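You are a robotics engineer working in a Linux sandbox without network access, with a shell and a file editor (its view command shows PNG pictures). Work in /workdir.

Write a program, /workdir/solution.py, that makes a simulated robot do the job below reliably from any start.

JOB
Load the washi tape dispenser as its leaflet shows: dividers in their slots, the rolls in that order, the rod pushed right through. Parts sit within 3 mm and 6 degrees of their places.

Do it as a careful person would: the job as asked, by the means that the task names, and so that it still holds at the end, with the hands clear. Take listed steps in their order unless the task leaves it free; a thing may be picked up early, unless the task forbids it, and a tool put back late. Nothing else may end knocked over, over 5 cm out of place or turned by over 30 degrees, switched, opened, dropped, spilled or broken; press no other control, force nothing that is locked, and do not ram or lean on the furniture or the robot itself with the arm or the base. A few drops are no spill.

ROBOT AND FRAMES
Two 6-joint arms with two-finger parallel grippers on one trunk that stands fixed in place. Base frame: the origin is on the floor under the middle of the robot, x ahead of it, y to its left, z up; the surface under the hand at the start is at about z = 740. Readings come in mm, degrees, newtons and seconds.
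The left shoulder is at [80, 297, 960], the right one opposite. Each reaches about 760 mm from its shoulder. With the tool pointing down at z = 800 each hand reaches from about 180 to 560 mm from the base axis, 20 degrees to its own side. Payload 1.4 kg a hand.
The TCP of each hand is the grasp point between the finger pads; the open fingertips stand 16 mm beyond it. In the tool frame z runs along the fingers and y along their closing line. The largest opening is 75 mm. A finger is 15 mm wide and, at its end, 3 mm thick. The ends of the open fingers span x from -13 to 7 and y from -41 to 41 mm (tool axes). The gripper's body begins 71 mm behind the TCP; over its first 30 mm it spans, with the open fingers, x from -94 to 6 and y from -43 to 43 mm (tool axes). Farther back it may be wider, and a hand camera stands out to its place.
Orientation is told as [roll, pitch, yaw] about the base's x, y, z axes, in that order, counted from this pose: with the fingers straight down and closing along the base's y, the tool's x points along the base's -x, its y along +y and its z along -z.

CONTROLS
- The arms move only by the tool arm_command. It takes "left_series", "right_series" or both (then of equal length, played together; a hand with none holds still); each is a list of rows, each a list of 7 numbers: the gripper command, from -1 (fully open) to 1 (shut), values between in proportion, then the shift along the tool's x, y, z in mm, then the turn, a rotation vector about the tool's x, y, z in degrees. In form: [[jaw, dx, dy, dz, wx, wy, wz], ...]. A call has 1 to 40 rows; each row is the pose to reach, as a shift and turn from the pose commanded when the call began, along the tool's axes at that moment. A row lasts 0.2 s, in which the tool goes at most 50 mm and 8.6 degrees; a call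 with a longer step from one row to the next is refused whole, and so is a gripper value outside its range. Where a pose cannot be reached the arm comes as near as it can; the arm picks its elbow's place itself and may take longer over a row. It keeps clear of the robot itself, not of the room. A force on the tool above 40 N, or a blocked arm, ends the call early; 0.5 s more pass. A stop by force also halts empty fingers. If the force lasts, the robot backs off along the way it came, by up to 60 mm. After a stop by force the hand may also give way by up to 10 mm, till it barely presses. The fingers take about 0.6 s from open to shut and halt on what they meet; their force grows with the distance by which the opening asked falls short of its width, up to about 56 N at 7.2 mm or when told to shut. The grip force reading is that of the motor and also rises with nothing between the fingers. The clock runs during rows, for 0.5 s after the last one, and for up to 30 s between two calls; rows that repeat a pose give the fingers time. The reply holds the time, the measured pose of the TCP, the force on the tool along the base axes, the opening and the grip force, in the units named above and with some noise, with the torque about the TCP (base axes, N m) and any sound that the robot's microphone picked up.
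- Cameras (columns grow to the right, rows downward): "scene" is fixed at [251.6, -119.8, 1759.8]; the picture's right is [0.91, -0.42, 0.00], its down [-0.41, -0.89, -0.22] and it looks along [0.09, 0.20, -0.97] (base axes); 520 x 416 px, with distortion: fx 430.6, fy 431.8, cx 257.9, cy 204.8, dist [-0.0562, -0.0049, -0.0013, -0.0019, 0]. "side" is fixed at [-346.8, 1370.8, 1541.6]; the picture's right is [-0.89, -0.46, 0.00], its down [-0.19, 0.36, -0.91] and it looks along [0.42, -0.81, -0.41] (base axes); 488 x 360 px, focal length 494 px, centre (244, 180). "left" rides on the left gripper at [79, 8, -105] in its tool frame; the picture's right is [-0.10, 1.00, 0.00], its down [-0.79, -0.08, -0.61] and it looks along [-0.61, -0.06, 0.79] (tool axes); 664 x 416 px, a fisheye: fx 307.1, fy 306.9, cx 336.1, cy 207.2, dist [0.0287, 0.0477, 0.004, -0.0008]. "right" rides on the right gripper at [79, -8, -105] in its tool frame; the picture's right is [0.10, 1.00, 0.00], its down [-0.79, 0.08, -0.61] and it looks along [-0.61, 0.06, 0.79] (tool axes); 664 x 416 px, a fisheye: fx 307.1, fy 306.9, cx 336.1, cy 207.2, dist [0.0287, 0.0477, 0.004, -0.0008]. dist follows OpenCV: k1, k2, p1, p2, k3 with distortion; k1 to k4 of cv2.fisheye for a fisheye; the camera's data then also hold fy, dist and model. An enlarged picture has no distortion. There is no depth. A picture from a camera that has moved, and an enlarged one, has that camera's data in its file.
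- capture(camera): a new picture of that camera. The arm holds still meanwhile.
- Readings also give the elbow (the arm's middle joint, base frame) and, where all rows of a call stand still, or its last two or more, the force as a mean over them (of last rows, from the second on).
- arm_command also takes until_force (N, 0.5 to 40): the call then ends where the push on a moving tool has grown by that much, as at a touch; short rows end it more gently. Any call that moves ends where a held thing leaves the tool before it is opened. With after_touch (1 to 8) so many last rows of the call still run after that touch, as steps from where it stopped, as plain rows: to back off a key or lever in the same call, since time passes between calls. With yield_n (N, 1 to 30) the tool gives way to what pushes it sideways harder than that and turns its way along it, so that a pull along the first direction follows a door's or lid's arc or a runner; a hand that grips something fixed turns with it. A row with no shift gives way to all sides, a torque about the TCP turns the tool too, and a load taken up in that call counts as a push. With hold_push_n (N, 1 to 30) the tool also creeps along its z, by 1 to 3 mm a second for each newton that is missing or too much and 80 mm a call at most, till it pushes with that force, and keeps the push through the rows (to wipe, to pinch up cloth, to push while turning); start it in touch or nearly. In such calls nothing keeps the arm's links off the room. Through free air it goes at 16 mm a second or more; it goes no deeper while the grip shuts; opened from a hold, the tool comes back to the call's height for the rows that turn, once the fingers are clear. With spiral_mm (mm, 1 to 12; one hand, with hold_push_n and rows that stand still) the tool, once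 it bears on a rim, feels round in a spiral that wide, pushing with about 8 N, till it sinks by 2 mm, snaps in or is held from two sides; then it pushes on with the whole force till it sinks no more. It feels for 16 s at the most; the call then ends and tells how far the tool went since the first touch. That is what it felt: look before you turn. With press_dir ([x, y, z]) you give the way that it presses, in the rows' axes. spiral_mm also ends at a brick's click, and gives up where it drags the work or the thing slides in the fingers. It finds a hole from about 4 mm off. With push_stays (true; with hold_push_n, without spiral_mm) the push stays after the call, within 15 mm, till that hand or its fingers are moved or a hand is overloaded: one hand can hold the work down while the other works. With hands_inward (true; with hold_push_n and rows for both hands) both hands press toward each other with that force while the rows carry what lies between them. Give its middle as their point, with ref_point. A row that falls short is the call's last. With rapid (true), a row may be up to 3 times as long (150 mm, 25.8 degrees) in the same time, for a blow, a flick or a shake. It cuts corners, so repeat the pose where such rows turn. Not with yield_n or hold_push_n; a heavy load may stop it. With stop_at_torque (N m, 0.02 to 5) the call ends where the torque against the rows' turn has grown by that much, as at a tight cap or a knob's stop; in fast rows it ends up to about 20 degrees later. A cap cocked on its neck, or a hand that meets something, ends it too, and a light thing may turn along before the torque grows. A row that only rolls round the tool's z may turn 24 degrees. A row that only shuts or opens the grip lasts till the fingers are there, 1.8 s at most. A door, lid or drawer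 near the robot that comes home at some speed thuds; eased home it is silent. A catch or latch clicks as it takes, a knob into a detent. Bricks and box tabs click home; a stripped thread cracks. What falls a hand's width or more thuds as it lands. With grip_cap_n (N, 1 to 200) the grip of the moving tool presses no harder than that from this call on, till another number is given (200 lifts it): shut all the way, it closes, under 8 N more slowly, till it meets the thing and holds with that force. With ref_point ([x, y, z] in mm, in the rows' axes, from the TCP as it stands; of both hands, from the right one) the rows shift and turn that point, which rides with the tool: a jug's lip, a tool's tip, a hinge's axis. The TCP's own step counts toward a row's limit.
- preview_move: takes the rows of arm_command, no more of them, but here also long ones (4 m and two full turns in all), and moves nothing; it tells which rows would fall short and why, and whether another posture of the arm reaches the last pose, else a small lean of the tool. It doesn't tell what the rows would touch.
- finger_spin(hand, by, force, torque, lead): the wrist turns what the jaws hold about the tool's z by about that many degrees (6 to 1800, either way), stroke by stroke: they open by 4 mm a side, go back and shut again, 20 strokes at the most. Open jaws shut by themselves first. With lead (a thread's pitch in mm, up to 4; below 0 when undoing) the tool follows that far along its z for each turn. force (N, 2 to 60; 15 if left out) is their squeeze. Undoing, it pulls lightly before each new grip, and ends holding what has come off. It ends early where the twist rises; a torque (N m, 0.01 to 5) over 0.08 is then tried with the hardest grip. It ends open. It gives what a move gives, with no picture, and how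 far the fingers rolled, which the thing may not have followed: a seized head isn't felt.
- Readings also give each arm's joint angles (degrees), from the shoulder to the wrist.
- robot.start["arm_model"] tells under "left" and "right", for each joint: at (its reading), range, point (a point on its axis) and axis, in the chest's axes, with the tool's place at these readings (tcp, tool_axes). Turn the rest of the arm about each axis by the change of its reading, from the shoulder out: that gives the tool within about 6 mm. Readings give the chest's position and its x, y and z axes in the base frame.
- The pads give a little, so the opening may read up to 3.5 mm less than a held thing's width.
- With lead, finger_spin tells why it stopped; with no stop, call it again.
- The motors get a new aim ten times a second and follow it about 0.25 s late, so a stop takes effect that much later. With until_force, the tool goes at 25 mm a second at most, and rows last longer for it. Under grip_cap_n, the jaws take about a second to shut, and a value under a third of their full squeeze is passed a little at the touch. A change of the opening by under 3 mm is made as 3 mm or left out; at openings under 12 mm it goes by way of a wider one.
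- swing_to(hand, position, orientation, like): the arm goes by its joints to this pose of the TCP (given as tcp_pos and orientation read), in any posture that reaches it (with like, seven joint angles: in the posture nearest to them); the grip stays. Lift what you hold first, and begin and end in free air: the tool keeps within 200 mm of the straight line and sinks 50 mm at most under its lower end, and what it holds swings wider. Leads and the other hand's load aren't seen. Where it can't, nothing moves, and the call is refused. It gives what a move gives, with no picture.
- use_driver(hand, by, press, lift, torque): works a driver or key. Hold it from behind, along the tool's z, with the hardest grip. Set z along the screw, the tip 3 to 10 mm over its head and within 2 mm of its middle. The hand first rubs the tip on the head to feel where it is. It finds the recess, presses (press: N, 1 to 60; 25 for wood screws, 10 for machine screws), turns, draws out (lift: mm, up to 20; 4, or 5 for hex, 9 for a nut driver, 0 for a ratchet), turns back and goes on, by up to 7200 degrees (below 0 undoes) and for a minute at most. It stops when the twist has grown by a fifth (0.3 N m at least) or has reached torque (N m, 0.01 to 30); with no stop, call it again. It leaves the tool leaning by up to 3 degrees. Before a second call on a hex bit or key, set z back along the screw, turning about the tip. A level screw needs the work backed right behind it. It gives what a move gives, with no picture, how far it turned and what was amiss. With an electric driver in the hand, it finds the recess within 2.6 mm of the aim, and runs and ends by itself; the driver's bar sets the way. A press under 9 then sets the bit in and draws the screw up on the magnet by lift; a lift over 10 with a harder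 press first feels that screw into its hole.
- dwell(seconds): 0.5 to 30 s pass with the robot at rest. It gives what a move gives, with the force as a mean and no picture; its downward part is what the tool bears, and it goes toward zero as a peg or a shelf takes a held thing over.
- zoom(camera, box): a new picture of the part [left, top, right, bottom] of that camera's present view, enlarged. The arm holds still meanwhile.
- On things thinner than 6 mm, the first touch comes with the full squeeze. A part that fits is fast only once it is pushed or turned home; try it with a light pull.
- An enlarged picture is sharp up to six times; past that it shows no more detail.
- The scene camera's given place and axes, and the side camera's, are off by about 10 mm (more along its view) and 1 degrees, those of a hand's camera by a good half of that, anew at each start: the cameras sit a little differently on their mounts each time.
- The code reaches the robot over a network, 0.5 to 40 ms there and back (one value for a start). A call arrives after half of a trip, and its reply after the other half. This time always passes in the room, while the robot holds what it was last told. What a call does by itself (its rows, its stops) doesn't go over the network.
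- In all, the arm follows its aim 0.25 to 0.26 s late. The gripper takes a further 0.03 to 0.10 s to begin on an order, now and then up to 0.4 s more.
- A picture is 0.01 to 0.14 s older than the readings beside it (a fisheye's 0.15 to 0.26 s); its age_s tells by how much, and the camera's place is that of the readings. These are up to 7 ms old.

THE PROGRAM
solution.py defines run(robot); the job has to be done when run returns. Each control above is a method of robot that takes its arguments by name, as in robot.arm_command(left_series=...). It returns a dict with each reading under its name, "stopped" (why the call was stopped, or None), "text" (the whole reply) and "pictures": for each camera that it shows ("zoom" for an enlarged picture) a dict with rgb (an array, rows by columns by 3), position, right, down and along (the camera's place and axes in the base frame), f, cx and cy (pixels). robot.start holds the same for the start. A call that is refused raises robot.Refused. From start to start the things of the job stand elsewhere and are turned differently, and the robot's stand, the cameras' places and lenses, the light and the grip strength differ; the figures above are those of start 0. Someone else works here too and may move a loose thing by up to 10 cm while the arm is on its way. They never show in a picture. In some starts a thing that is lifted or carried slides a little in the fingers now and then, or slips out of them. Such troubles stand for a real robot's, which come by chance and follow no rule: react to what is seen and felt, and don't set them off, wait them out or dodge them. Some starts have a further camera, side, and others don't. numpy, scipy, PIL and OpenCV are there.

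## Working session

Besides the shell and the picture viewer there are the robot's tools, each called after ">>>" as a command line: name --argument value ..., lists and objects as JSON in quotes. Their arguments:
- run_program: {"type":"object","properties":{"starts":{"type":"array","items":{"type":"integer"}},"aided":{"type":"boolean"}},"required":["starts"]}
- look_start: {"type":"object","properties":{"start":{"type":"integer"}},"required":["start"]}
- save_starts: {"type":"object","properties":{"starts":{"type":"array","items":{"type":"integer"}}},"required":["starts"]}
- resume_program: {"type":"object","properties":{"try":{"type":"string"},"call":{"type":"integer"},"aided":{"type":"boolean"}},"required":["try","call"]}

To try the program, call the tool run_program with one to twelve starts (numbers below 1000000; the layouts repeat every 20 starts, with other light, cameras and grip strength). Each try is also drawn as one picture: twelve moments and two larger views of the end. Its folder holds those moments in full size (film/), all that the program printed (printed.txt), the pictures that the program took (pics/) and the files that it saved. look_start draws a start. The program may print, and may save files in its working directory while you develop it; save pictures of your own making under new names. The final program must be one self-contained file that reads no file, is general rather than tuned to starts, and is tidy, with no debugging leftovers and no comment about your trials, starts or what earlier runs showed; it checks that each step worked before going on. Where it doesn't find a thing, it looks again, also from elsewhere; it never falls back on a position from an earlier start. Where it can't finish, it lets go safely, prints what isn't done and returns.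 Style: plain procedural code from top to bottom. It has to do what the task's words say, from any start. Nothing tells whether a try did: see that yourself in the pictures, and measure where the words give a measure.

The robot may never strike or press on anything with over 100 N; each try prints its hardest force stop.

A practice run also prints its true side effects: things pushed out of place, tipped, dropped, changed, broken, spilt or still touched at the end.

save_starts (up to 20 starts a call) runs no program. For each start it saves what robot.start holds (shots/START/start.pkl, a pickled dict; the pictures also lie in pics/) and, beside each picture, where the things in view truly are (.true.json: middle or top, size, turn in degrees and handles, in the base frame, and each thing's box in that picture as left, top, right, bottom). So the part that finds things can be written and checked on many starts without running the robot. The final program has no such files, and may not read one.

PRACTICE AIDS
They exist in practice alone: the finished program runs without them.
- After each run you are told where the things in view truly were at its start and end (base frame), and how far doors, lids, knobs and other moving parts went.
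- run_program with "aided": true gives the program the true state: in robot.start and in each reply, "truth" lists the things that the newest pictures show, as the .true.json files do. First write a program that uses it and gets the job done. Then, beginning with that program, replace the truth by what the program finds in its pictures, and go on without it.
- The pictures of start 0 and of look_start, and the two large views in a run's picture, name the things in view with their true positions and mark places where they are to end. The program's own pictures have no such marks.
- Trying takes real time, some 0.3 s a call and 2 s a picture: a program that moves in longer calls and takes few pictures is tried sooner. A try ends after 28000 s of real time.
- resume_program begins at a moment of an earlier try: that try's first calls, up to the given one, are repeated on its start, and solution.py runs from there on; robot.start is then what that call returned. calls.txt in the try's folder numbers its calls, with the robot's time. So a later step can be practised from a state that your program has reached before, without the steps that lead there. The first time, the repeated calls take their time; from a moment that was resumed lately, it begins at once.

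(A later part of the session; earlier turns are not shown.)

View /workdir/v/scenes0.png

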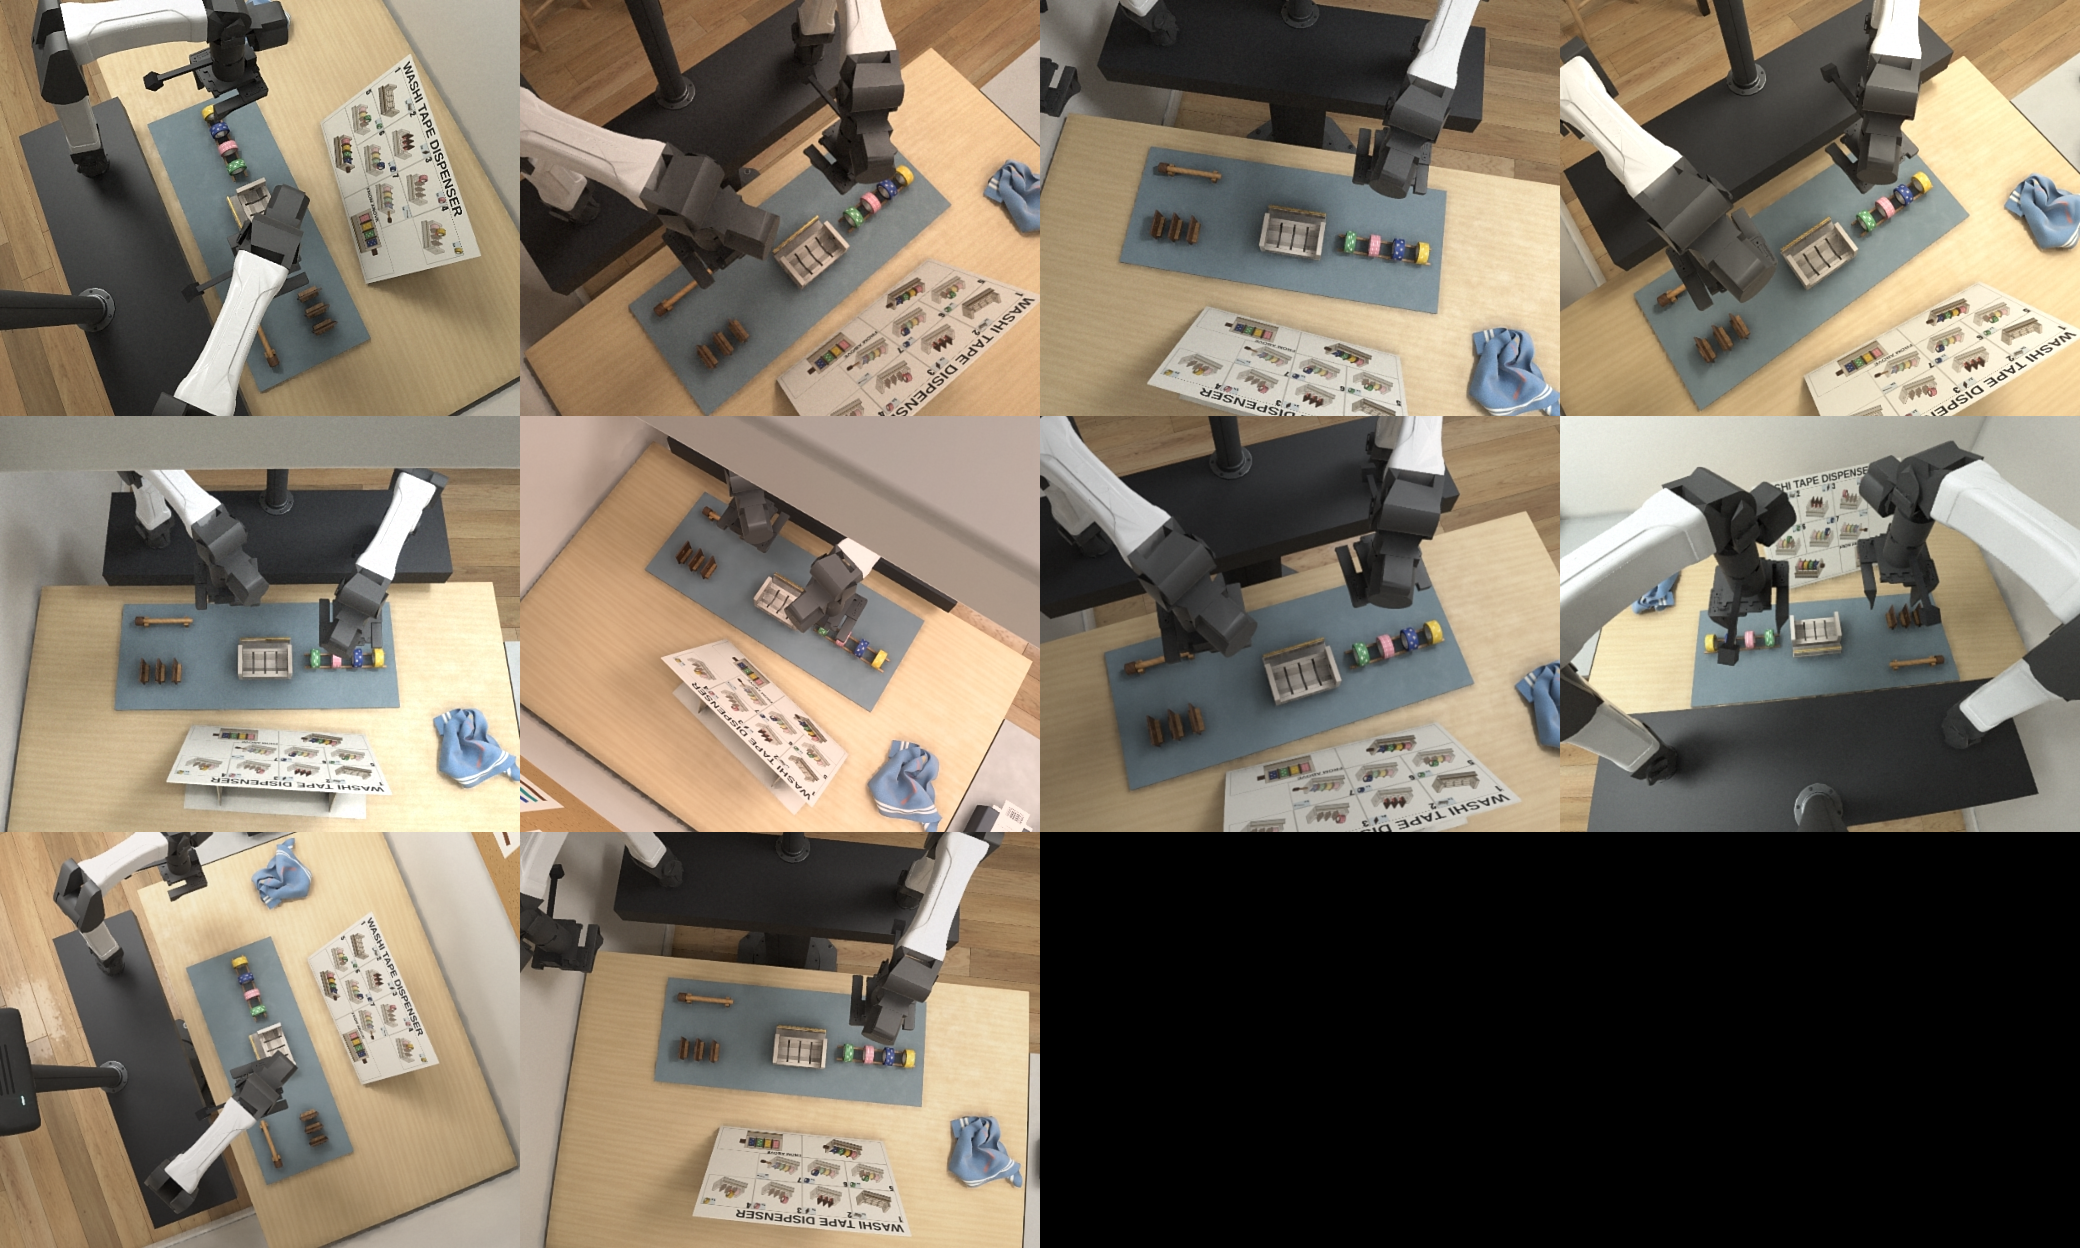

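View /workdir/v/scenes1.png

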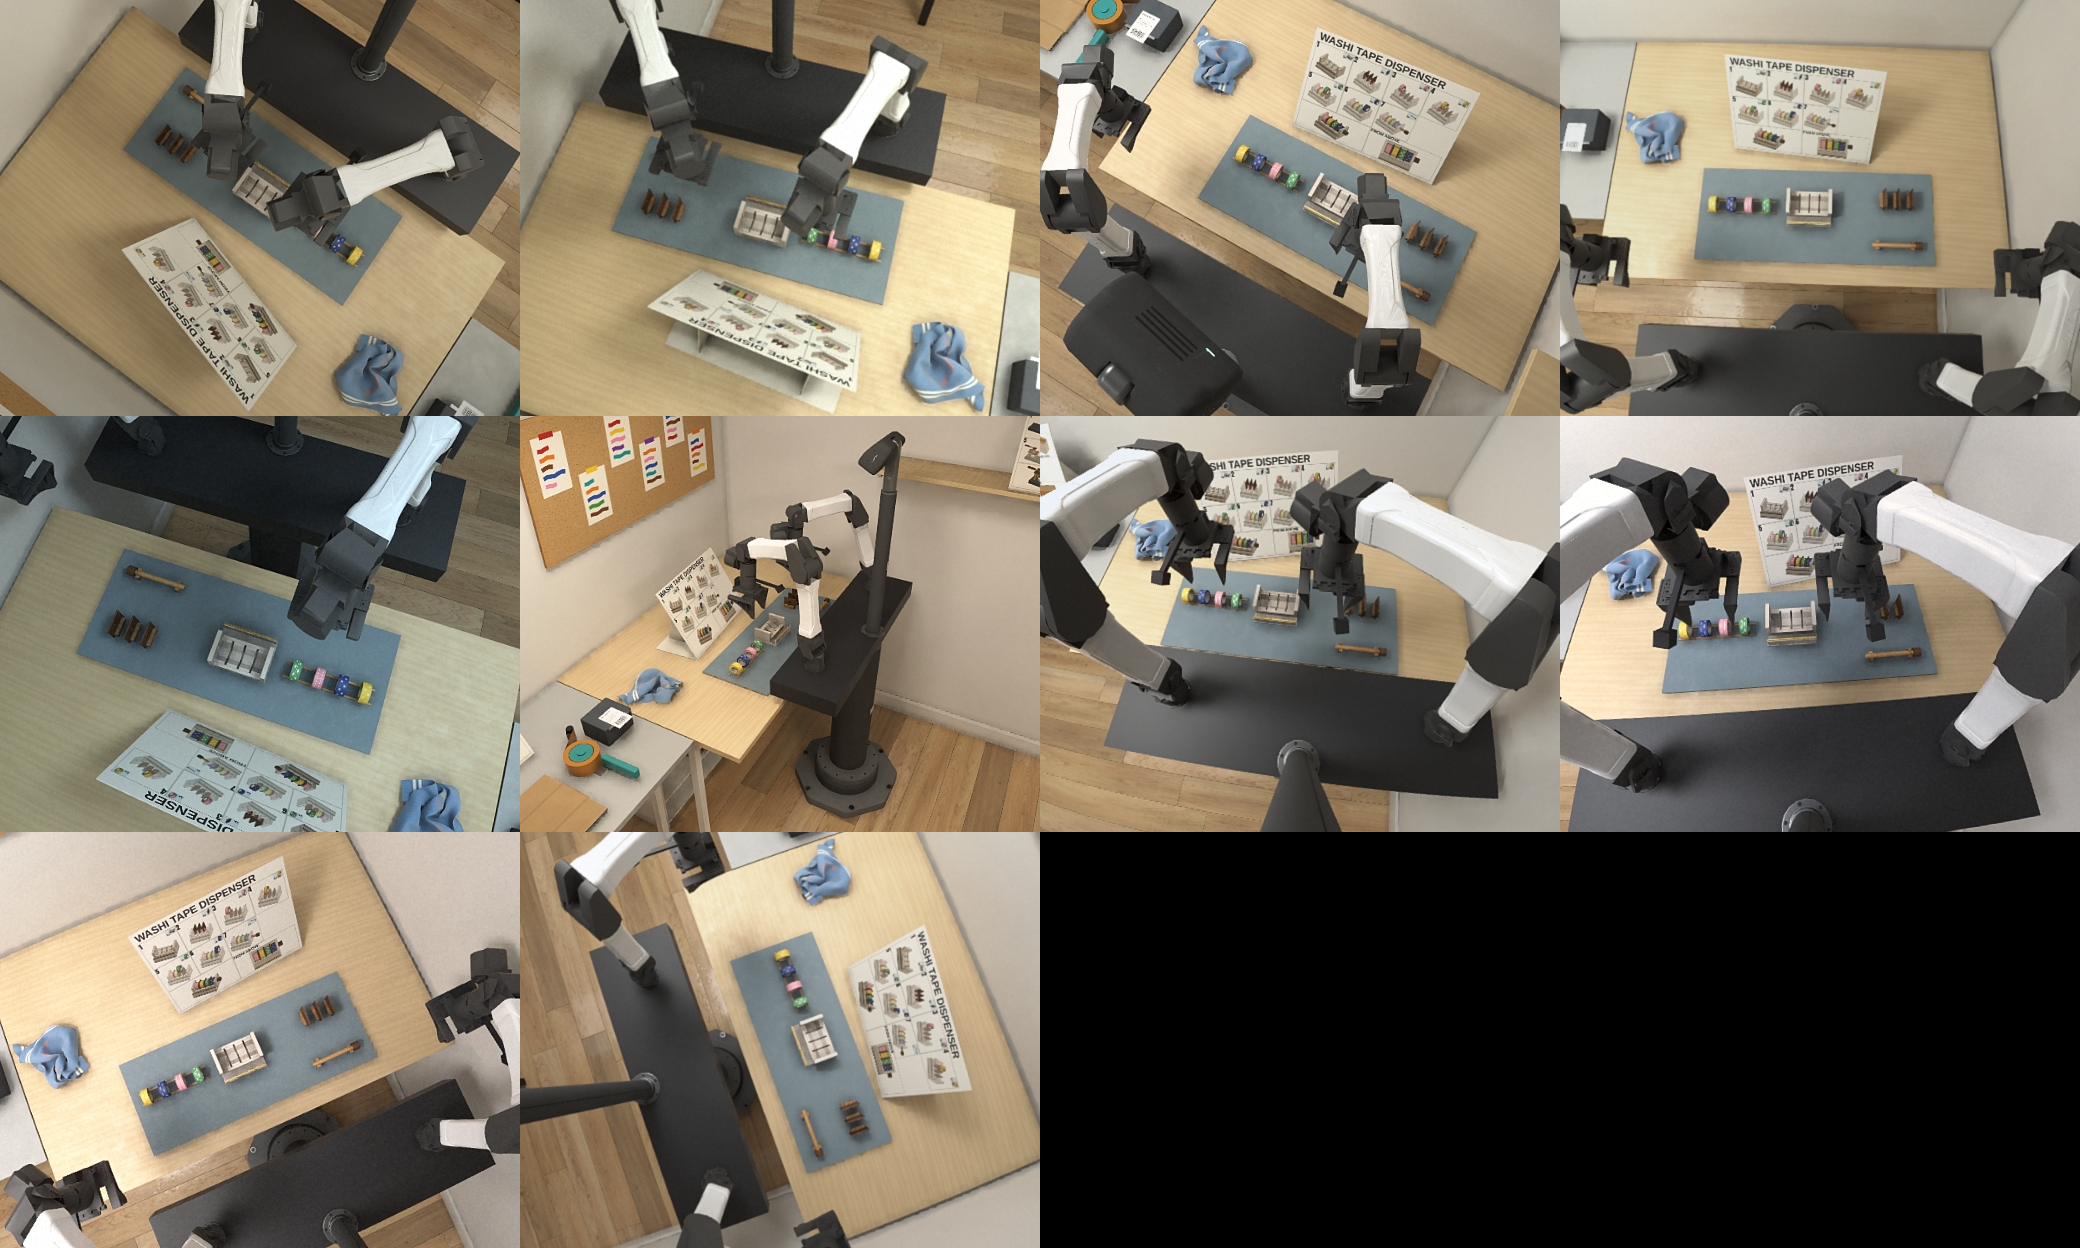

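```bash
cd /workdir; cat shots/13/pics/000_scene.true.json; echo; cat shots/18/pics/000_scene.true.json; echo; cat shots/19/pics/000_left.true.json; echo
cat > solution.py <<'EOF'
import numpy as np, cv2
def run(robot):
    r = robot.zoom(camera="scene", box=[310, 45, 500, 295])
    print(r['text']); print({k:v for k,v in r['pictures']['zoom'].items() if k!='rgb'}, r['pictures']['zoom']['rgb'].shape)
    r = robot.zoom(camera="scene", box=[335, 195, 405, 265])
    r = robot.zoom(camera="left", box=[110, 50, 270, 180])
    print(r['text']); print({k:v for k,v in r['pictures']['zoom'].items() if k!='rgb'}, r['pictures']['zoom']['rgb'].shape)
    r = robot.zoom(camera="left", box=[255, 50, 445, 150])
    r = robot.zoom(camera="right", box=[145, 10, 305, 100])
    r = robot.zoom(camera="right", box=[175, 120, 295, 220])
    r = robot.zoom(camera="right", box=[370, 90, 530, 220])
    r = robot.zoom(camera="right", box=[265, 240, 375, 330])
    r = robot.capture(camera="right")
    print(r['text'], r.keys())
    r = robot.arm_command(left_series=[[-1,0,0,10,0,0,0]])
    print(r['text'], r.keys(), r['pictures'].keys())
EOF
```

```text
{"time_s": 0.0, "things": [{"name": "wooden divider", "centre": [534.0, -204.0, 772.0], "size": [4.0, 56.0, 48.0], "yaw": -90.0, "tilt": 0, "foot_top_z": [748.0, 796.0], "box": [322, 187, 326, 210]}, {"name": "wooden divider", "centre": [534.0, -244.0, 772.0], "size": [4.0, 56.0, 48.0], "yaw": -90.0, "tilt": 0, "foot_top_z": [748.0, 796.0], "box": [335, 188, 340, 211]}, {"name": "wooden divider", "centre": [534.0, -284.0, 772.0], "size": [4.0, 56.0, 48.0], "yaw": -90.0, "tilt": 0, "foot_top_z": [748.0, 796.0], "box": [349, 188, 354, 211]}, {"name": "pink washi roll", "centre": [504.0, 192.0, 771.0], "size": [46.0, 46.0, 20.0], "yaw": 0.0, "tilt":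 90, "foot_top_z": [748.0, 794.0], "box": [184, 197, 194, 214]}, {"name": "yellow washi roll", "centre": [504.0, 296.0, 771.0], "size": [46.0, 46.0, 20.0], "yaw": 0.0, "tilt": 90, "foot_top_z": [748.0, 794.0], "box": [149, 196, 160, 212]}, {"name": "green washi roll", "centre": [504.0, 140.0, 771.0], "size": [46.0, 46.0, 20.0], "yaw": 0.0, "tilt": 90, "foot_top_z": [748.0, 794.0], "box": [202, 198, 212, 214]}, {"name": "blue washi roll", "centre": [504.0, 244.0, 771.0], "size": [46.0, 46.0, 20.0], "yaw": 0.0, "tilt": 90, "foot_top_z": [748.0, 794.0], "box": [166, 197, 177, 213]}, {"name": "knobbed rod", "centre": [399.0, -241.0, 766.0], "size": [24.0, 24.0, 145.0], "yaw": 1.0, "tilt": 90, "foot_top_z": [754.0, 778.0], "box": [312, 242, 363, 250]}]}
{"time_s": 0.0, "things": [{"name": "wooden divider", "centre": [484.0, -154.0, 772.0], "size": [4.0, 56.0, 48.0], "yaw": -90.0, "tilt": 0, "foot_top_z": [748.0, 796.0], "box": [300, 174, 311, 194]}, {"name": "wooden divider", "centre": [484.0, -194.0, 772.0], "size": [4.0, 56.0, 48.0], "yaw": -90.0, "tilt": 0, "foot_top_z": [748.0, 796.0], "box": [312, 168, 323, 189]}, {"name": "wooden divider", "centre": [484.0, -234.0, 772.0], "size": [4.0, 56.0, 48.0], "yaw": -90.0, "tilt": 0, "foot_top_z": [748.0, 796.0], "box": [324, 163, 336, 184]}, {"name": "pink washi roll", "centre": [454.0, 242.0, 771.0], "size": [46.0, 46.0, 20.0], "yaw": 0.0, "tilt": 90, "foot_top_z": [748.0, 794.0], "box": [175, 241, 188, 259]}, {"name": "yellow washi roll", "centre": [454.0, 346.0, 771.0], "size": [46.0, 46.0, 20.0], "yaw": 0.0, "tilt": 90, "foot_top_z": [748.0, 794.0], "box": [140, 256, 154, 274]}, {"name": "green washi roll", "centre": [454.0, 190.0, 771.0], "size": [46.0, 46.0, 20.0], "yaw": 0.0, "tilt": 90, "foot_top_z": [748.0, 794.0], "box":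 [192, 234, 205, 252]}, {"name": "blue washi roll", "centre": [454.0, 294.0, 771.0], "size": [46.0, 46.0, 20.0], "yaw": 0.0, "tilt": 90, "foot_top_z": [748.0, 794.0], "box": [157, 248, 171, 266]}, {"name": "knobbed rod", "centre": [349.0, -191.0, 766.0], "size": [24.0, 24.0, 145.0], "yaw": 1.0, "tilt": 90, "foot_top_z": [754.0, 778.0], "box": [313, 209, 361, 234]}]}
{"time_s": 0.0, "things": [{"name": "wooden divider", "centre": [484.0, -254.0, 772.0], "size": [4.0, 56.0, 48.0], "yaw": -90.0, "tilt": 0, "foot_top_z": [748.0, 796.0], "box": [3, 219, 34, 253]}, {"name": "wooden divider", "centre": [484.0, -294.0, 772.0], "size": [4.0, 56.0, 48.0], "yaw": -90.0, "tilt": 0, "foot_top_z": [748.0, 796.0], "box": [-7, 219, 18, 253]}, {"name": "wooden divider", "centre": [484.0, -334.0, 772.0], "size": [4.0, 56.0, 48.0], "yaw": -90.0, "tilt": 0, "foot_top_z": [748.0, 796.0], "box": [-16, 220, 8, 253]}, {"name": "pink washi roll", "centre": [454.0, 142.0, 771.0], "size": [46.0, 46.0, 20.0], "yaw": 0.0, "tilt": 90, "foot_top_z": [748.0, 794.0], "box": [143, 200, 169, 228]}, {"name": "yellow washi roll", "centre": [454.0, 246.0, 771.0], "size": [46.0, 46.0, 20.0], "yaw": 0.0, "tilt": 90, "foot_top_z": [748.0, 794.0], "box": [199, 195, 223, 226]}, {"name": "green washi roll", "centre": [454.0, 90.0, 771.0], "size": [46.0, 46.0, 20.0], "yaw": 0.0, "tilt": 90, "foot_top_z": [748.0, 794.0], "box": [118, 202, 143, 230]}, {"name": "blue washi roll", "centre": [454.0, 194.0, 771.0], "size": [46.0, 46.0, 20.0], "yaw": 0.0, "tilt": 90, "foot_top_z": [748.0, 794.0], "box": [169, 197, 195, 228]}, {"name": "knobbed rod", "centre": [349.0, -291.0, 766.0], "size": [24.0, 24.0, 145.0], "yaw": 1.0, "tilt": 90, "foot_top_z": [754.0, 778.0], "box": [-48, 178, -5, 194]}]}
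```

>>> run_program --starts '[0]' --aided true

```text
start 0: the program ran to its end; ended at 1 s after 10 calls; force stops 0; side effects: none; picture: runs/002_start0/film.png
truly, at the start (base frame, mm): wooden divider middle [384.0, -154.0, 772.0], turned -90.0 degrees; wooden divider middle [384.0, -194.0, 772.0], turned -90.0 degrees; wooden divider middle [384.0, -234.0, 772.0], turned -90.0 degrees; pink washi roll middle [354.0, 242.0, 771.0], turned 0.0 degrees; yellow washi roll middle [354.0, 346.0, 771.0], turned 0.0 degrees; green washi roll middle [354.0, 190.0, 771.0], turned 0.0 degrees; blue washi roll middle [354.0, 294.0, 771.0], turned 0.0 degrees; knobbed rod middle [249.0, -191.0, 766.0], turned 1.0 degrees; tape project board middle [334.0, 46.0, 753.0], turned -90.0 degrees; tape dispenser middle [350.0, 66.0, 776.0], turned -90.0 degrees; dispenser leaflet middle [655.0, -1.0, 873.0], turned -101.0 degrees
truly, at the end (base frame, mm): wooden divider middle [384.0, -154.0, 772.0], turned -90.0 degrees; wooden divider middle [384.0, -194.0, 772.0], turned -90.0 degrees; wooden divider middle [384.0, -234.0, 772.0], turned -90.0 degrees; pink washi roll middle [354.0, 242.0, 771.0], turned 0.0 degrees; yellow washi roll middle [354.0, 346.0, 771.0], turned 0.0 degrees; green washi roll middle [354.0, 190.0, 771.0], turned 0.0 degrees; blue washi roll middle [354.0, 294.0, 771.0], turned 0.0 degrees; knobbed rod middle [249.0, -191.0, 766.0], turned 1.0 degrees; tape project board middle [334.0, 46.0, 753.0], turned -90.0 degrees; tape dispenser middle [350.0, 66.0, 776.0], turned -90.0 degrees; dispenser leaflet middle [655.0, -1.0, 873.0], turned -101.0 degrees; painting cloth middle [561.0, 557.0, 760.0], its own corners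 [[543.0, 554.0, 741.0], [502.0, 476.0, 747.0], [606.0, 527.0, 741.0], [655.0, 663.0, 758.0]], 29% lying open
1.63 times; it has an f, cx and cy of its own
{'position': array([ 251.6, -119.8, 1759.8]), 'right': array([ 0.9092, -0.4164,  0.    ]), 'down': array([-0.4057, -0.8859, -0.2248]), 'along': array([ 0.0936,  0.2043, -0.9744]), 'f': 700.8, 'cx': 70.0, 'cy': 266.6, 'age_s': 0.068} (417, 520, 3)
2.98 times; it has an f, cx and cy of its own
{'position': array([ 256.4,  264.4, 1113. ]), 'right': array([1.003e-01, 9.949e-01, 7.000e-04]), 'down': array([ 0.7847, -0.0795,  0.6147]), 'along': array([ 0.6117, -0.0612, -0.7888]), 'f': 914.0, 'cx': 863.9, 'cy': 673.7, 'age_s': 0.174} (664, 664, 3)
taken dict_keys(['stopped', 'text', 'taken', 'truth', 'pictures'])
time_s: 0.9
left_tcp_pos: [334.8, 256.8, 998.1]
left_orientation: [0.1, -0.1, -0.1]
left_contact_force: [4.4, -0.4, 1.5]
left_ft_torque: [0.0, 0.04, -0.02]
left_width: 75.0
left_grip_force: 0.1
left_joint angles: [7.8, 10.9, 0.0, 88.5, 80.5, 90.1, 7.7]
left_elbow: [128.9, 291.0, 1219.1]
right_tcp_pos: [265.6, -64.8, 974.6]
right_orientation: [0.1, -0.1, 0.2]
right_contact_force: [-0.7, -0.4, 0.3]
right_ft_torque: [0.01, 0.0, 0.0]
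right_width: 75.0
right_grip_force: 0.0
right_joint angles: [43.3, 15.4, 0.0, 88.3, 76.2, 90.0, 43.1]
right_elbow: [125.0, -238.1, 1215.0]
left joints allow a turn about the tool's z of: [130.0, -110.0]
chest position: [0.1, -0.2, 959.9]
chest axes: [[1.0, 0.0, 0.0], [0.0, 1.0, 0.0], [0.0, 0.0, 1.0]] dict_keys(['stopped', 'text', 'time_s', 'left_tcp_pos', 'left_orientation', 'left_contact_force', 'left_ft_torque', 'left_width', 'left_grip_force', 'left_joint angles', 'left_elbow', 'right_tcp_pos', 'right_orientation', 'right_contact_force', 'right_ft_torque', 'right_width', 'right_grip_force', 'right_joint angles', 'right_elbow', "left joints allow a turn about the tool's z of", 'chest position', 'chest axes', 'truth', 'pictures']) dict_keys([])
```

```bash
cd /workdir; ls runs/002_start0 runs/002_start0/*/; cat runs/002_start0/calls.txt; cat runs/002_start0/printed.txt | head -20
```

```text
runs/002_start0:
calls.txt
film
film.png
pics
printed.txt
solution.py

runs/002_start0/film/:
00_0s.png
01_0s.png
02_0s.png
03_0s.png
04_0s.png
05_0s.png
06_1s.png
07_1s.png
08_1s.png
09_1s.png
10_1s.png
11_1s.png

runs/002_start0/pics/:
000_left.json
000_left.png
000_right.json
000_right.png
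000_scene.json
000_scene.png
000_side.json
000_side.png
001_zoom.json
001_zoom.png
002_zoom.json
002_zoom.png
003_zoom.json
003_zoom.png
004_zoom.json
004_zoom.png
005_zoom.json
005_zoom.png
006_zoom.json
006_zoom.png
007_zoom.json
007_zoom.png
008_zoom.json
008_zoom.png
009_right.json
009_right.png
1 0.0 s zoom
2 0.1 s zoom
3 0.1 s zoom
4 0.1 s zoom
5 0.1 s zoom
6 0.1 s zoom
7 0.1 s zoom
8 0.1 s zoom
9 0.2 s capture
10 0.9 s arm_command
1.63 times; it has an f, cx and cy of its own
{'position': array([ 251.6, -119.8, 1759.8]), 'right': array([ 0.9092, -0.4164,  0.    ]), 'down': array([-0.4057, -0.8859, -0.2248]), 'along': array([ 0.0936,  0.2043, -0.9744]), 'f': 700.8, 'cx': 70.0, 'cy': 266.6, 'age_s': 0.068} (417, 520, 3)
2.98 times; it has an f, cx and cy of its own
{'position': array([ 256.4,  264.4, 1113. ]), 'right': array([1.003e-01, 9.949e-01, 7.000e-04]), 'down': array([ 0.7847, -0.0795,  0.6147]), 'along': array([ 0.6117, -0.0612, -0.7888]), 'f': 914.0, 'cx': 863.9, 'cy': 673.7, 'age_s': 0.174} (664, 664, 3)
taken dict_keys(['stopped', 'text', 'taken', 'truth', 'pictures'])
time_s: 0.9
left_tcp_pos: [334.8, 256.8, 998.1]
left_orientation: [0.1, -0.1, -0.1]
left_contact_force: [4.4, -0.4, 1.5]
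left_ft_torque: [0.0, 0.04, -0.02]
left_width: 75.0
left_grip_force: 0.1
left_joint angles: [7.8, 10.9, 0.0, 88.5, 80.5, 90.1, 7.7]
left_elbow: [128.9, 291.0, 1219.1]
right_tcp_pos: [265.6, -64.8, 974.6]
right_orientation: [0.1, -0.1, 0.2]
right_contact_force: [-0.7, -0.4, 0.3]
right_ft_torque: [0.01, 0.0, 0.0]
right_width: 75.0
right_grip_force: 0.0
```

View /workdir/runs/002_start0/film.png

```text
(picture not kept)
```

```bash
cd /workdir; cat > mont.py <<'EOF'
import sys, cv2, numpy as np
def mont(files, out, cols=3, w=664, h=None, label=True):
    ims=[]
    for f in files:
        im=cv2.imread(f) if isinstance(f,str) else f
        s=w/im.shape[1]
        if h and im.shape[0]*s>h: s=h/im.shape[0]
        im=cv2.resize(im,None,fx=s,fy=s,interpolation=cv2.INTER_AREA if s<1 else cv2.INTER_CUBIC)
        if label and isinstance(f,str): cv2.putText(im,'/'.join(f.split('/')[1::2])[-34:],(3,14),0,0.45,(0,255,255),1)
        ims.append(im)
    rows=[]
    for i in range(0,len(ims),cols):
        r=ims[i:i+cols]; H=max(x.shape[0] for x in r)
        row=np.zeros((H,w*cols,3),np.uint8)
        for j,x in enumerate(r): row[:x.shape[0],j*w:j*w+min(w,x.shape[1])]=x[:,:w]
        rows.append(row)
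    cv2.imwrite(out,np.vstack(rows))
if __name__=='__main__':
    mont(sys.argv[4:],sys.argv[1],int(sys.argv[2]),int(sys.argv[3]))
EOF
python3 mont.py v/a.png 3 664 runs/002_start0/pics/00[1-8]_zoom.png
```

```text
(no output)
```

View /workdir/v/a.png

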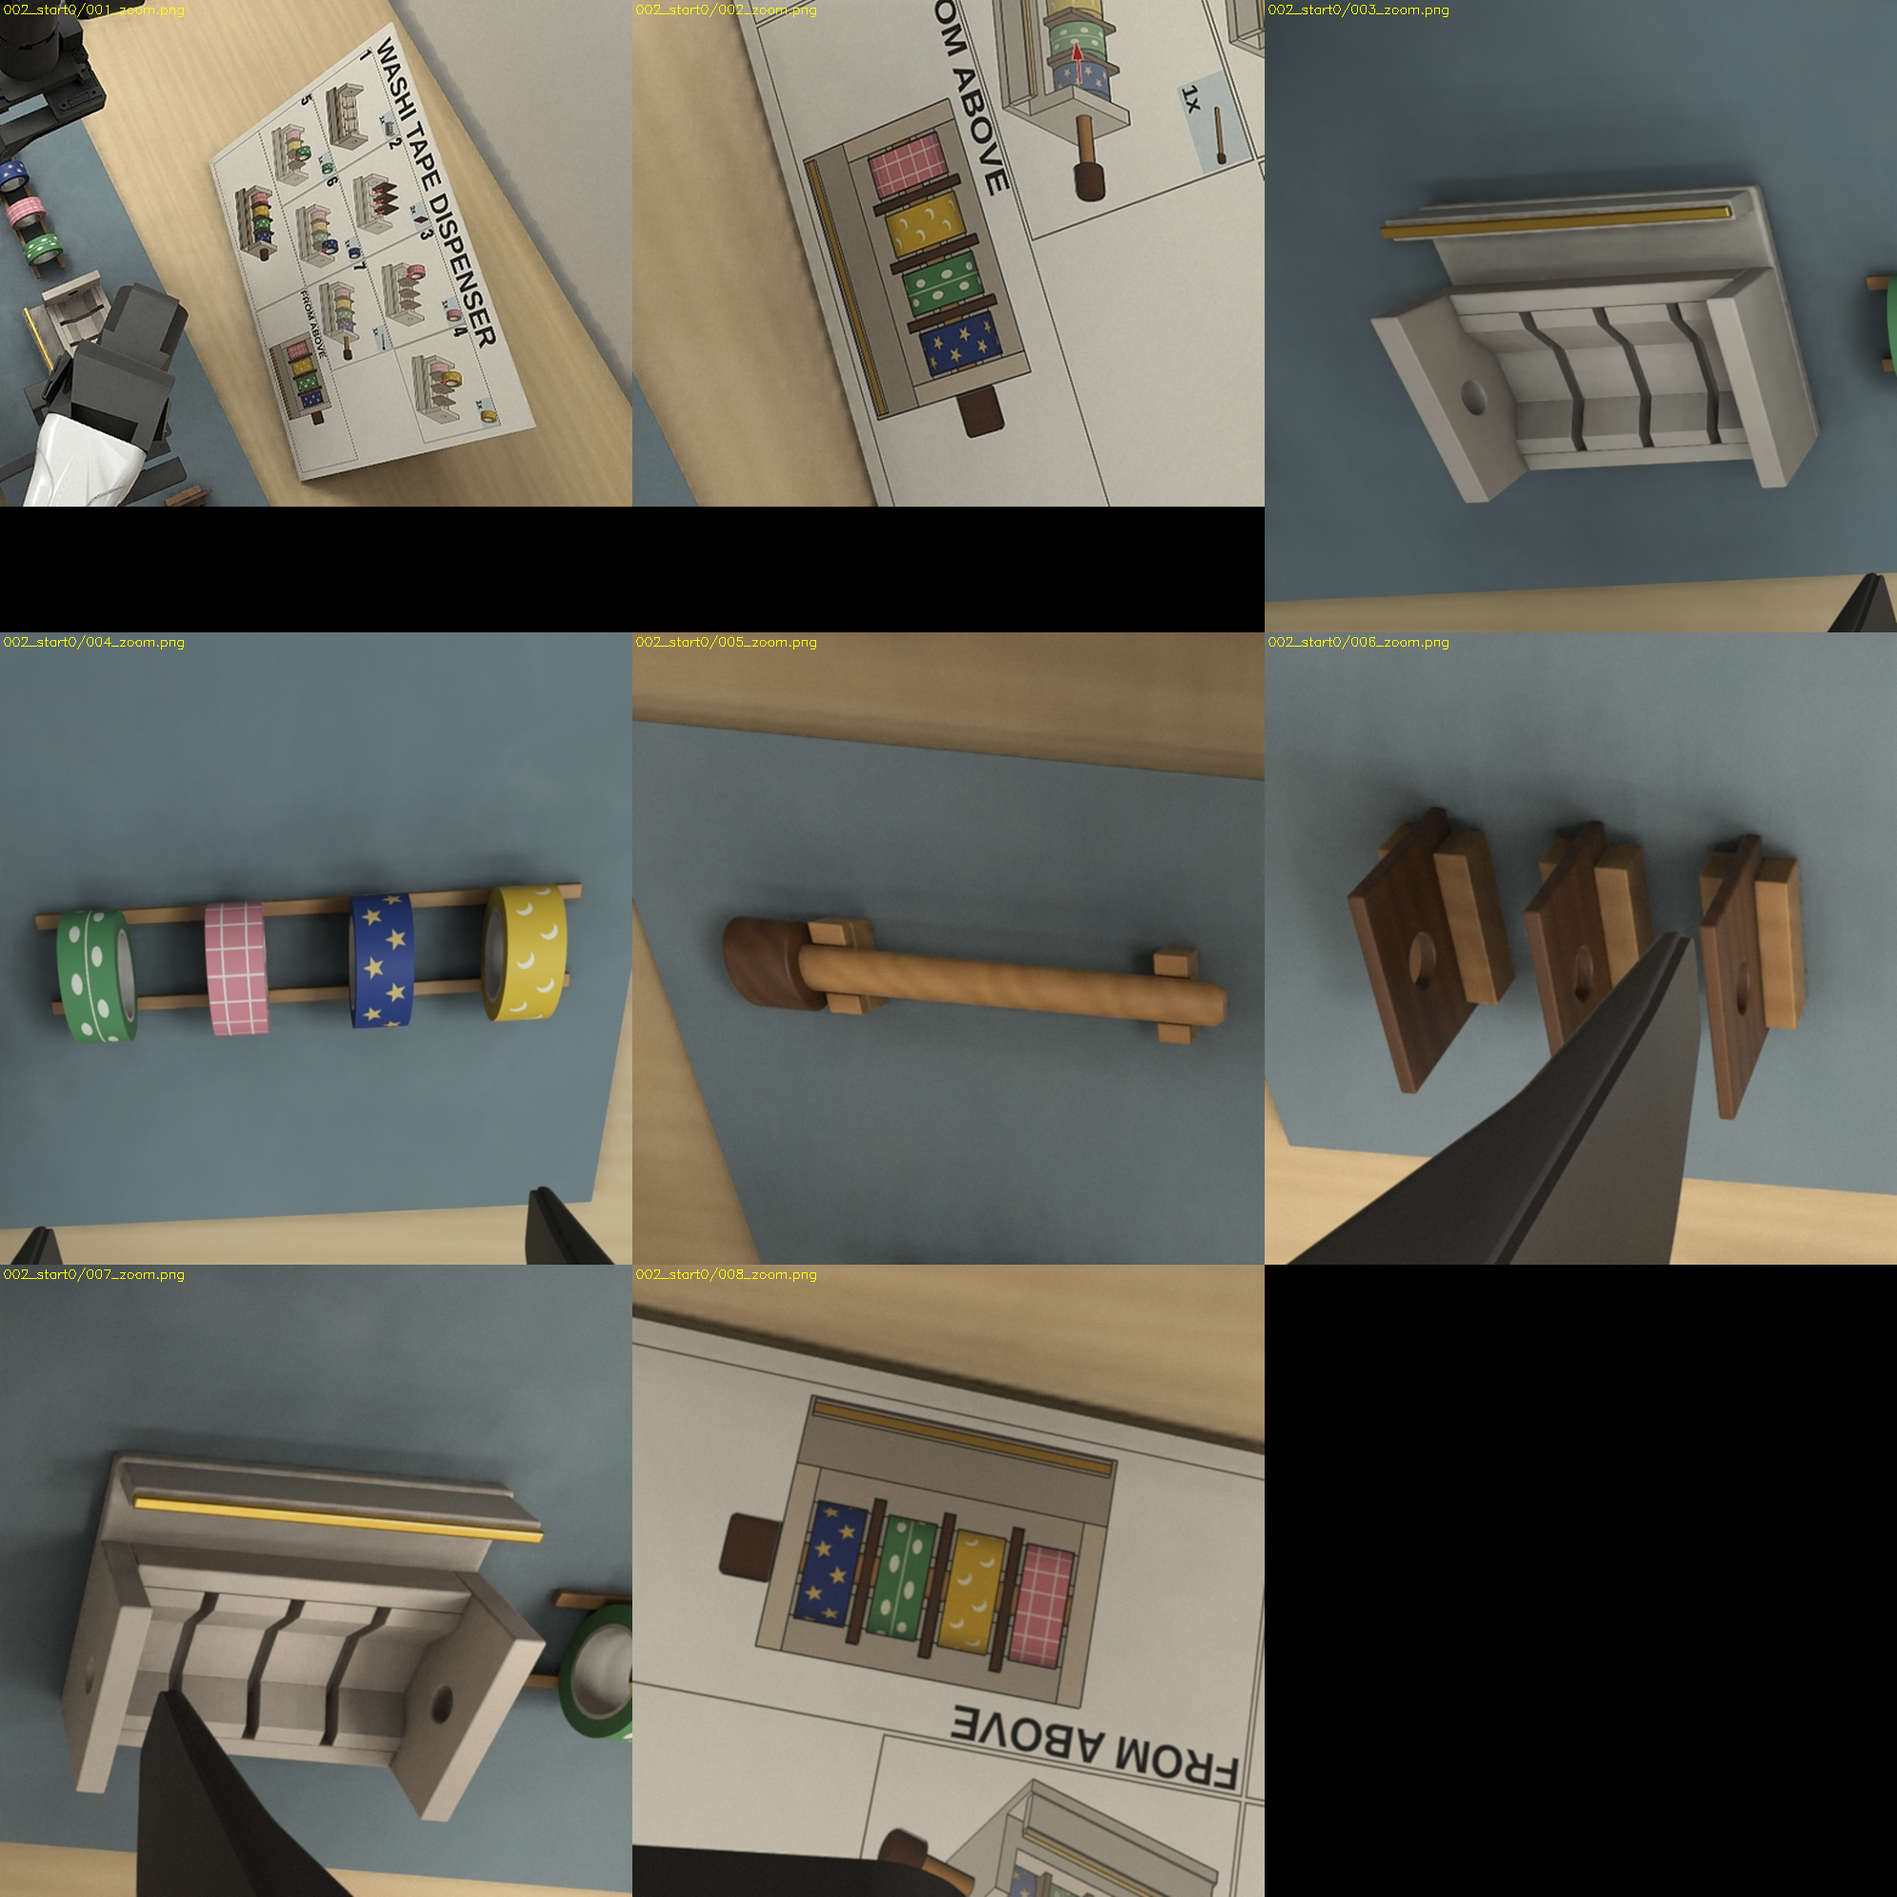

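```bash
cd /workdir; cat > base.py <<'EOF'
import numpy as np, cv2, time
from scipy.spatial.transform import Rotation as Rot
R0 = np.diag([-1.0, 1.0, -1.0])
def rpy(r,p,y): return Rot.from_euler('xyz',[r,p,y],degrees=True).as_matrix()@R0
S={}
def note(r):
    for k,v in r.items():
        if k not in('pictures',): S[k]=v
    return r
def pose(h): return np.array(S[h+'_tcp_pos'],float), rpy(*S[h+'_orientation'])
def go(robot,h,p,R,jaw=-1,step=30,astep=8,hold=1,**kw):
    p0,Rc=pose(h)
    d=Rc.T@(np.array(p,float)-p0); w=Rot.from_matrix(Rc.T@R).as_rotvec(degrees=True)
    n=int(max(1,np.ceil(np.linalg.norm(d)/step),np.ceil(np.linalg.norm(w)/astep)))
    rows=[[jaw,*(d*i/n),*(w*i/n)] for i in range(1,n+1)]
    rows+=[rows[-1]]*hold
    rows=[[float(x) for x in r] for r in rows]
    r=note(robot.arm_command(**{h+'_series':rows},**kw))
    p1,R1=pose(h)
    print(h,'go',np.round(p,1),'err',np.round(p1-p,1),np.round(Rot.from_matrix(R1@R.T).as_rotvec(degrees=True),1),'F',S[h+'_contact_force'],'w',S[h+'_width'],r['stopped'],S[h+'_joint angles'])
    return r
def fish(pic,P):
    P=np.atleast_2d(P)-pic['position']
    X=np.stack([P@pic['right'],P@pic['down'],P@pic['along']],1)
    uv,_=cv2.fisheye.projectPoints(X[None].astype(float),np.zeros(3),np.zeros(3),np.array([[pic['f'],0,pic['cx']],[0,pic['fy'],pic['cy']],[0,0,1.]]),np.array(pic['dist'],float))
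    return uv[0]
def zoom_at(robot,h,P,half):
    pic=robot.capture(camera=h)['pictures'][h]
    u,v=fish(pic,np.array(P,float))[0]
    half=min(half,205)
    u=np.clip(u,half,664-half); v=np.clip(v,half,416-half)
    return robot.zoom(camera=h,box=[int(u-half),int(v-half),int(u+half),int(v+half)])['pictures']['zoom']
EOF
cat base.py > solution.py; cat >> solution.py <<'EOF'
def run(robot):
    note(robot.start)
    for b in ([160,25,250,95],[240,25,330,95],[160,70,250,140],[240,70,330,140]):
        robot.zoom(camera='scene',box=b)
    D=np.array([500,16,776.])
    go(robot,'right',[430,0,900],rpy(0,0,0))
    go(robot,'right',[430,0,900],rpy(0,0,0))
    zoom_at(robot,'right',D,130)
    go(robot,'right',[480,-60,870],rpy(0,0,0))
    zoom_at(robot,'right',D,150)
    go(robot,'right',[480,-60,870],rpy(0,0,90))
    zoom_at(robot,'right',D,150)
    go(robot,'right',[500,16,860],rpy(0,0,90))
    zoom_at(robot,'right',D,150)
    go(robot,'right',[500,-244,870],rpy(0,0,90))
    zoom_at(robot,'right',[534,-244,772],150)
    go(robot,'right',[500,-244,870],rpy(0,0,0))
    zoom_at(robot,'right',[534,-244,772],150)
    go(robot,'right',[400,-244,870],rpy(0,0,0))
    zoom_at(robot,'right',[399,-244,772],150)
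    go(robot,'right',[400,-100,900],rpy(0,0,0))
    go(robot,'left',[400,150,900],rpy(0,0,-90))
    zoom_at(robot,'left',[400,-100,930],100)
    go(robot,'left',[400,100,880],rpy(0,0,-90))
    go(robot,'left',[400,100,880],rpy(-30,0,0)@R0@rpy(0,0,-90))
    zoom_at(robot,'left',[400,-100,930],100)
EOF
```

```text
(no output)
```

>>> run_program --starts '[13]' --aided true

```text
start 13: the program ran to its end; ended at 24 s after 34 calls; force stops 0; side effects: none; picture: runs/003_start13/film.png
truly, at the start (base frame, mm): wooden divider middle [534.0, -204.0, 772.0], turned -90.0 degrees; wooden divider middle [534.0, -244.0, 772.0], turned -90.0 degrees; wooden divider middle [534.0, -284.0, 772.0], turned -90.0 degrees; pink washi roll middle [504.0, 192.0, 771.0], turned 0.0 degrees; yellow washi roll middle [504.0, 296.0, 771.0], turned 0.0 degrees; green washi roll middle [504.0, 140.0, 771.0], turned 0.0 degrees; blue washi roll middle [504.0, 244.0, 771.0], turned 0.0 degrees; knobbed rod middle [399.0, -241.0, 766.0], turned 1.0 degrees
truly, at the end (base frame, mm): wooden divider middle [534.0, -204.0, 772.0], turned -90.0 degrees; wooden divider middle [534.0, -244.0, 772.0], turned -90.0 degrees; wooden divider middle [534.0, -284.0, 772.0], turned -90.0 degrees; pink washi roll middle [504.0, 192.0, 771.0], turned 0.0 degrees; yellow washi roll middle [504.0, 296.0, 771.0], turned 0.0 degrees; green washi roll middle [504.0, 140.0, 771.0], turned 0.0 degrees; blue washi roll middle [504.0, 244.0, 771.0], turned 0.0 degrees; knobbed rod middle [399.0, -241.0, 766.0], turned 1.0 degrees; tape dispenser middle [500.0, 16.0, 776.0], turned -90.0 degrees; tape project board middle [484.0, -4.0, 753.0], turned -90.0 degrees;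 dispenser leaflet middle [769.0, 38.0, 873.0], turned -95.0 degrees
right go [430   0 900] err [ -7.8 -17.7   5.5] [0.3 0.1 0.1] F [2.6, 1.2, 1.5] w 75.0 None [34.7, 59.7, 0.0, 32.1, 88.2, 89.7, 34.6]
right go [430   0 900] err [ -6.6 -15.5   3.4] [0.3 0.1 0.1] F [2.3, 1.3, 1.2] w 75.0 None [34.8, 60.9, 0.0, 30.1, 88.9, 89.7, 34.7]
right go [480 -60 870] err [-17.    7.1   6.8] [ 0.1 -0.3 -0.3] F [2.3, 1.4, 0.6] w 75.0 None [28.9, 67.3, 0.0, 23.7, 88.6, 90.1, 29.2]
right go [480 -60 870] err [-14.2   5.6   3.9] [  1.   -0.5 -83.1] F [5.7, 3.1, -0.3] w 75.0 None [29.2, 67.4, 0.0, 24.0, 87.5, 90.1, 22.3]
right go [500  16 860] err [-35.3 -67.9  11.7] [  0.8  -0.5 -79.3] F [3.8, 1.2, -1.7] w 75.0 None [29.8, 69.7, 0.0, 20.1, 89.3, 90.2, 19.1]
right go [ 500 -244  870] err [-0.2 -0.8 -3.5] [-0.   0.1  0.3] F [-5.2, -0.9, -1.0] w 75.0 None [12.7, 43.8, 0.0, 69.9, 66.4, 90.0, -77.6]
right go [ 500 -244  870] err [1.1 2.2 2.4] [ 0.2 -0.5  0.2] F [-3.4, 0.2, -1.0] w 75.0 None [6.8, 54.4, 0.0, 49.6, 75.6, 89.9, 6.7]
right go [ 400 -244  870] err [ 0.1  0.2 -0.1] [-0.1  0.2  0. ] F [2.2, -0.6, -0.2] w 75.0 None [8.4, 29.5, 0.0, 92.8, 58.0, 90.1, 8.4]
right go [ 400 -100  900] err [2.2 0.7 1.6] [0.4 0.  0.2] F [-2.6, -1.0, 0.5] w 75.0 None [27.3, 38.3, 0.0, 71.2, 70.3, 89.7, 27.2]
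left go [400 150 900] err [ 1.2  1.1 -0.1] [-0.2 -0.1  0. ] F [-3.8, 0.8, -0.6] w 75.0 None [29.4, 28.2, 0.0, 87.6, 64.1, 89.9, -60.5]
left go [400 100 880] err [-1.1 -1.8  0. ] [ 0.1 -0.  -0.2] F [-2.2, 2.6, 0.0] w 75.0 None [36.0, 35.3, 0.0, 81.1, 63.6, 90.1, -54.2]
left go [400 100 880] err [-0.6  0.8  0. ] [0.2 0.1 0.4] F [3.6, -1.0, -0.7] w 75.0 None [24.5, 22.0, 0.0, 101.8, 42.8, 63.2, -62.0]
```

```bash
cd /workdir; ls runs/003_start13/pics/*.png | tr '\n' ' '; python3 mont.py v/a.png 2 800 runs/003_start13/pics/00[1-4]_zoom.png; python3 mont.py v/b.png 3 640 $(ls runs/003_start13/pics/*_zoom.png | tail -n +5)
```

```text
runs/003_start13/pics/000_left.png runs/003_start13/pics/000_right.png runs/003_start13/pics/000_scene.png runs/003_start13/pics/000_side.png runs/003_start13/pics/001_zoom.png runs/003_start13/pics/002_zoom.png runs/003_start13/pics/003_zoom.png runs/003_start13/pics/004_zoom.png runs/003_start13/pics/007_right.png runs/003_start13/pics/008_zoom.png runs/003_start13/pics/011_right.png runs/003_start13/pics/012_zoom.png runs/003_start13/pics/014_right.png runs/003_start13/pics/015_zoom.png runs/003_start13/pics/017_right.png runs/003_start13/pics/018_zoom.png runs/003_start13/pics/020_right.png runs/003_start13/pics/021_zoom.png runs/003_start13/pics/024_right.png runs/003_start13/pics/025_zoom.png runs/003_start13/pics/027_right.png runs/003_start13/pics/028_zoom.png runs/003_start13/pics/032_left.png runs/003_start13/pics/033_zoom.png runs/003_start13/pics/036_left.png runs/003_start13/pics/037_zoom.png 
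```

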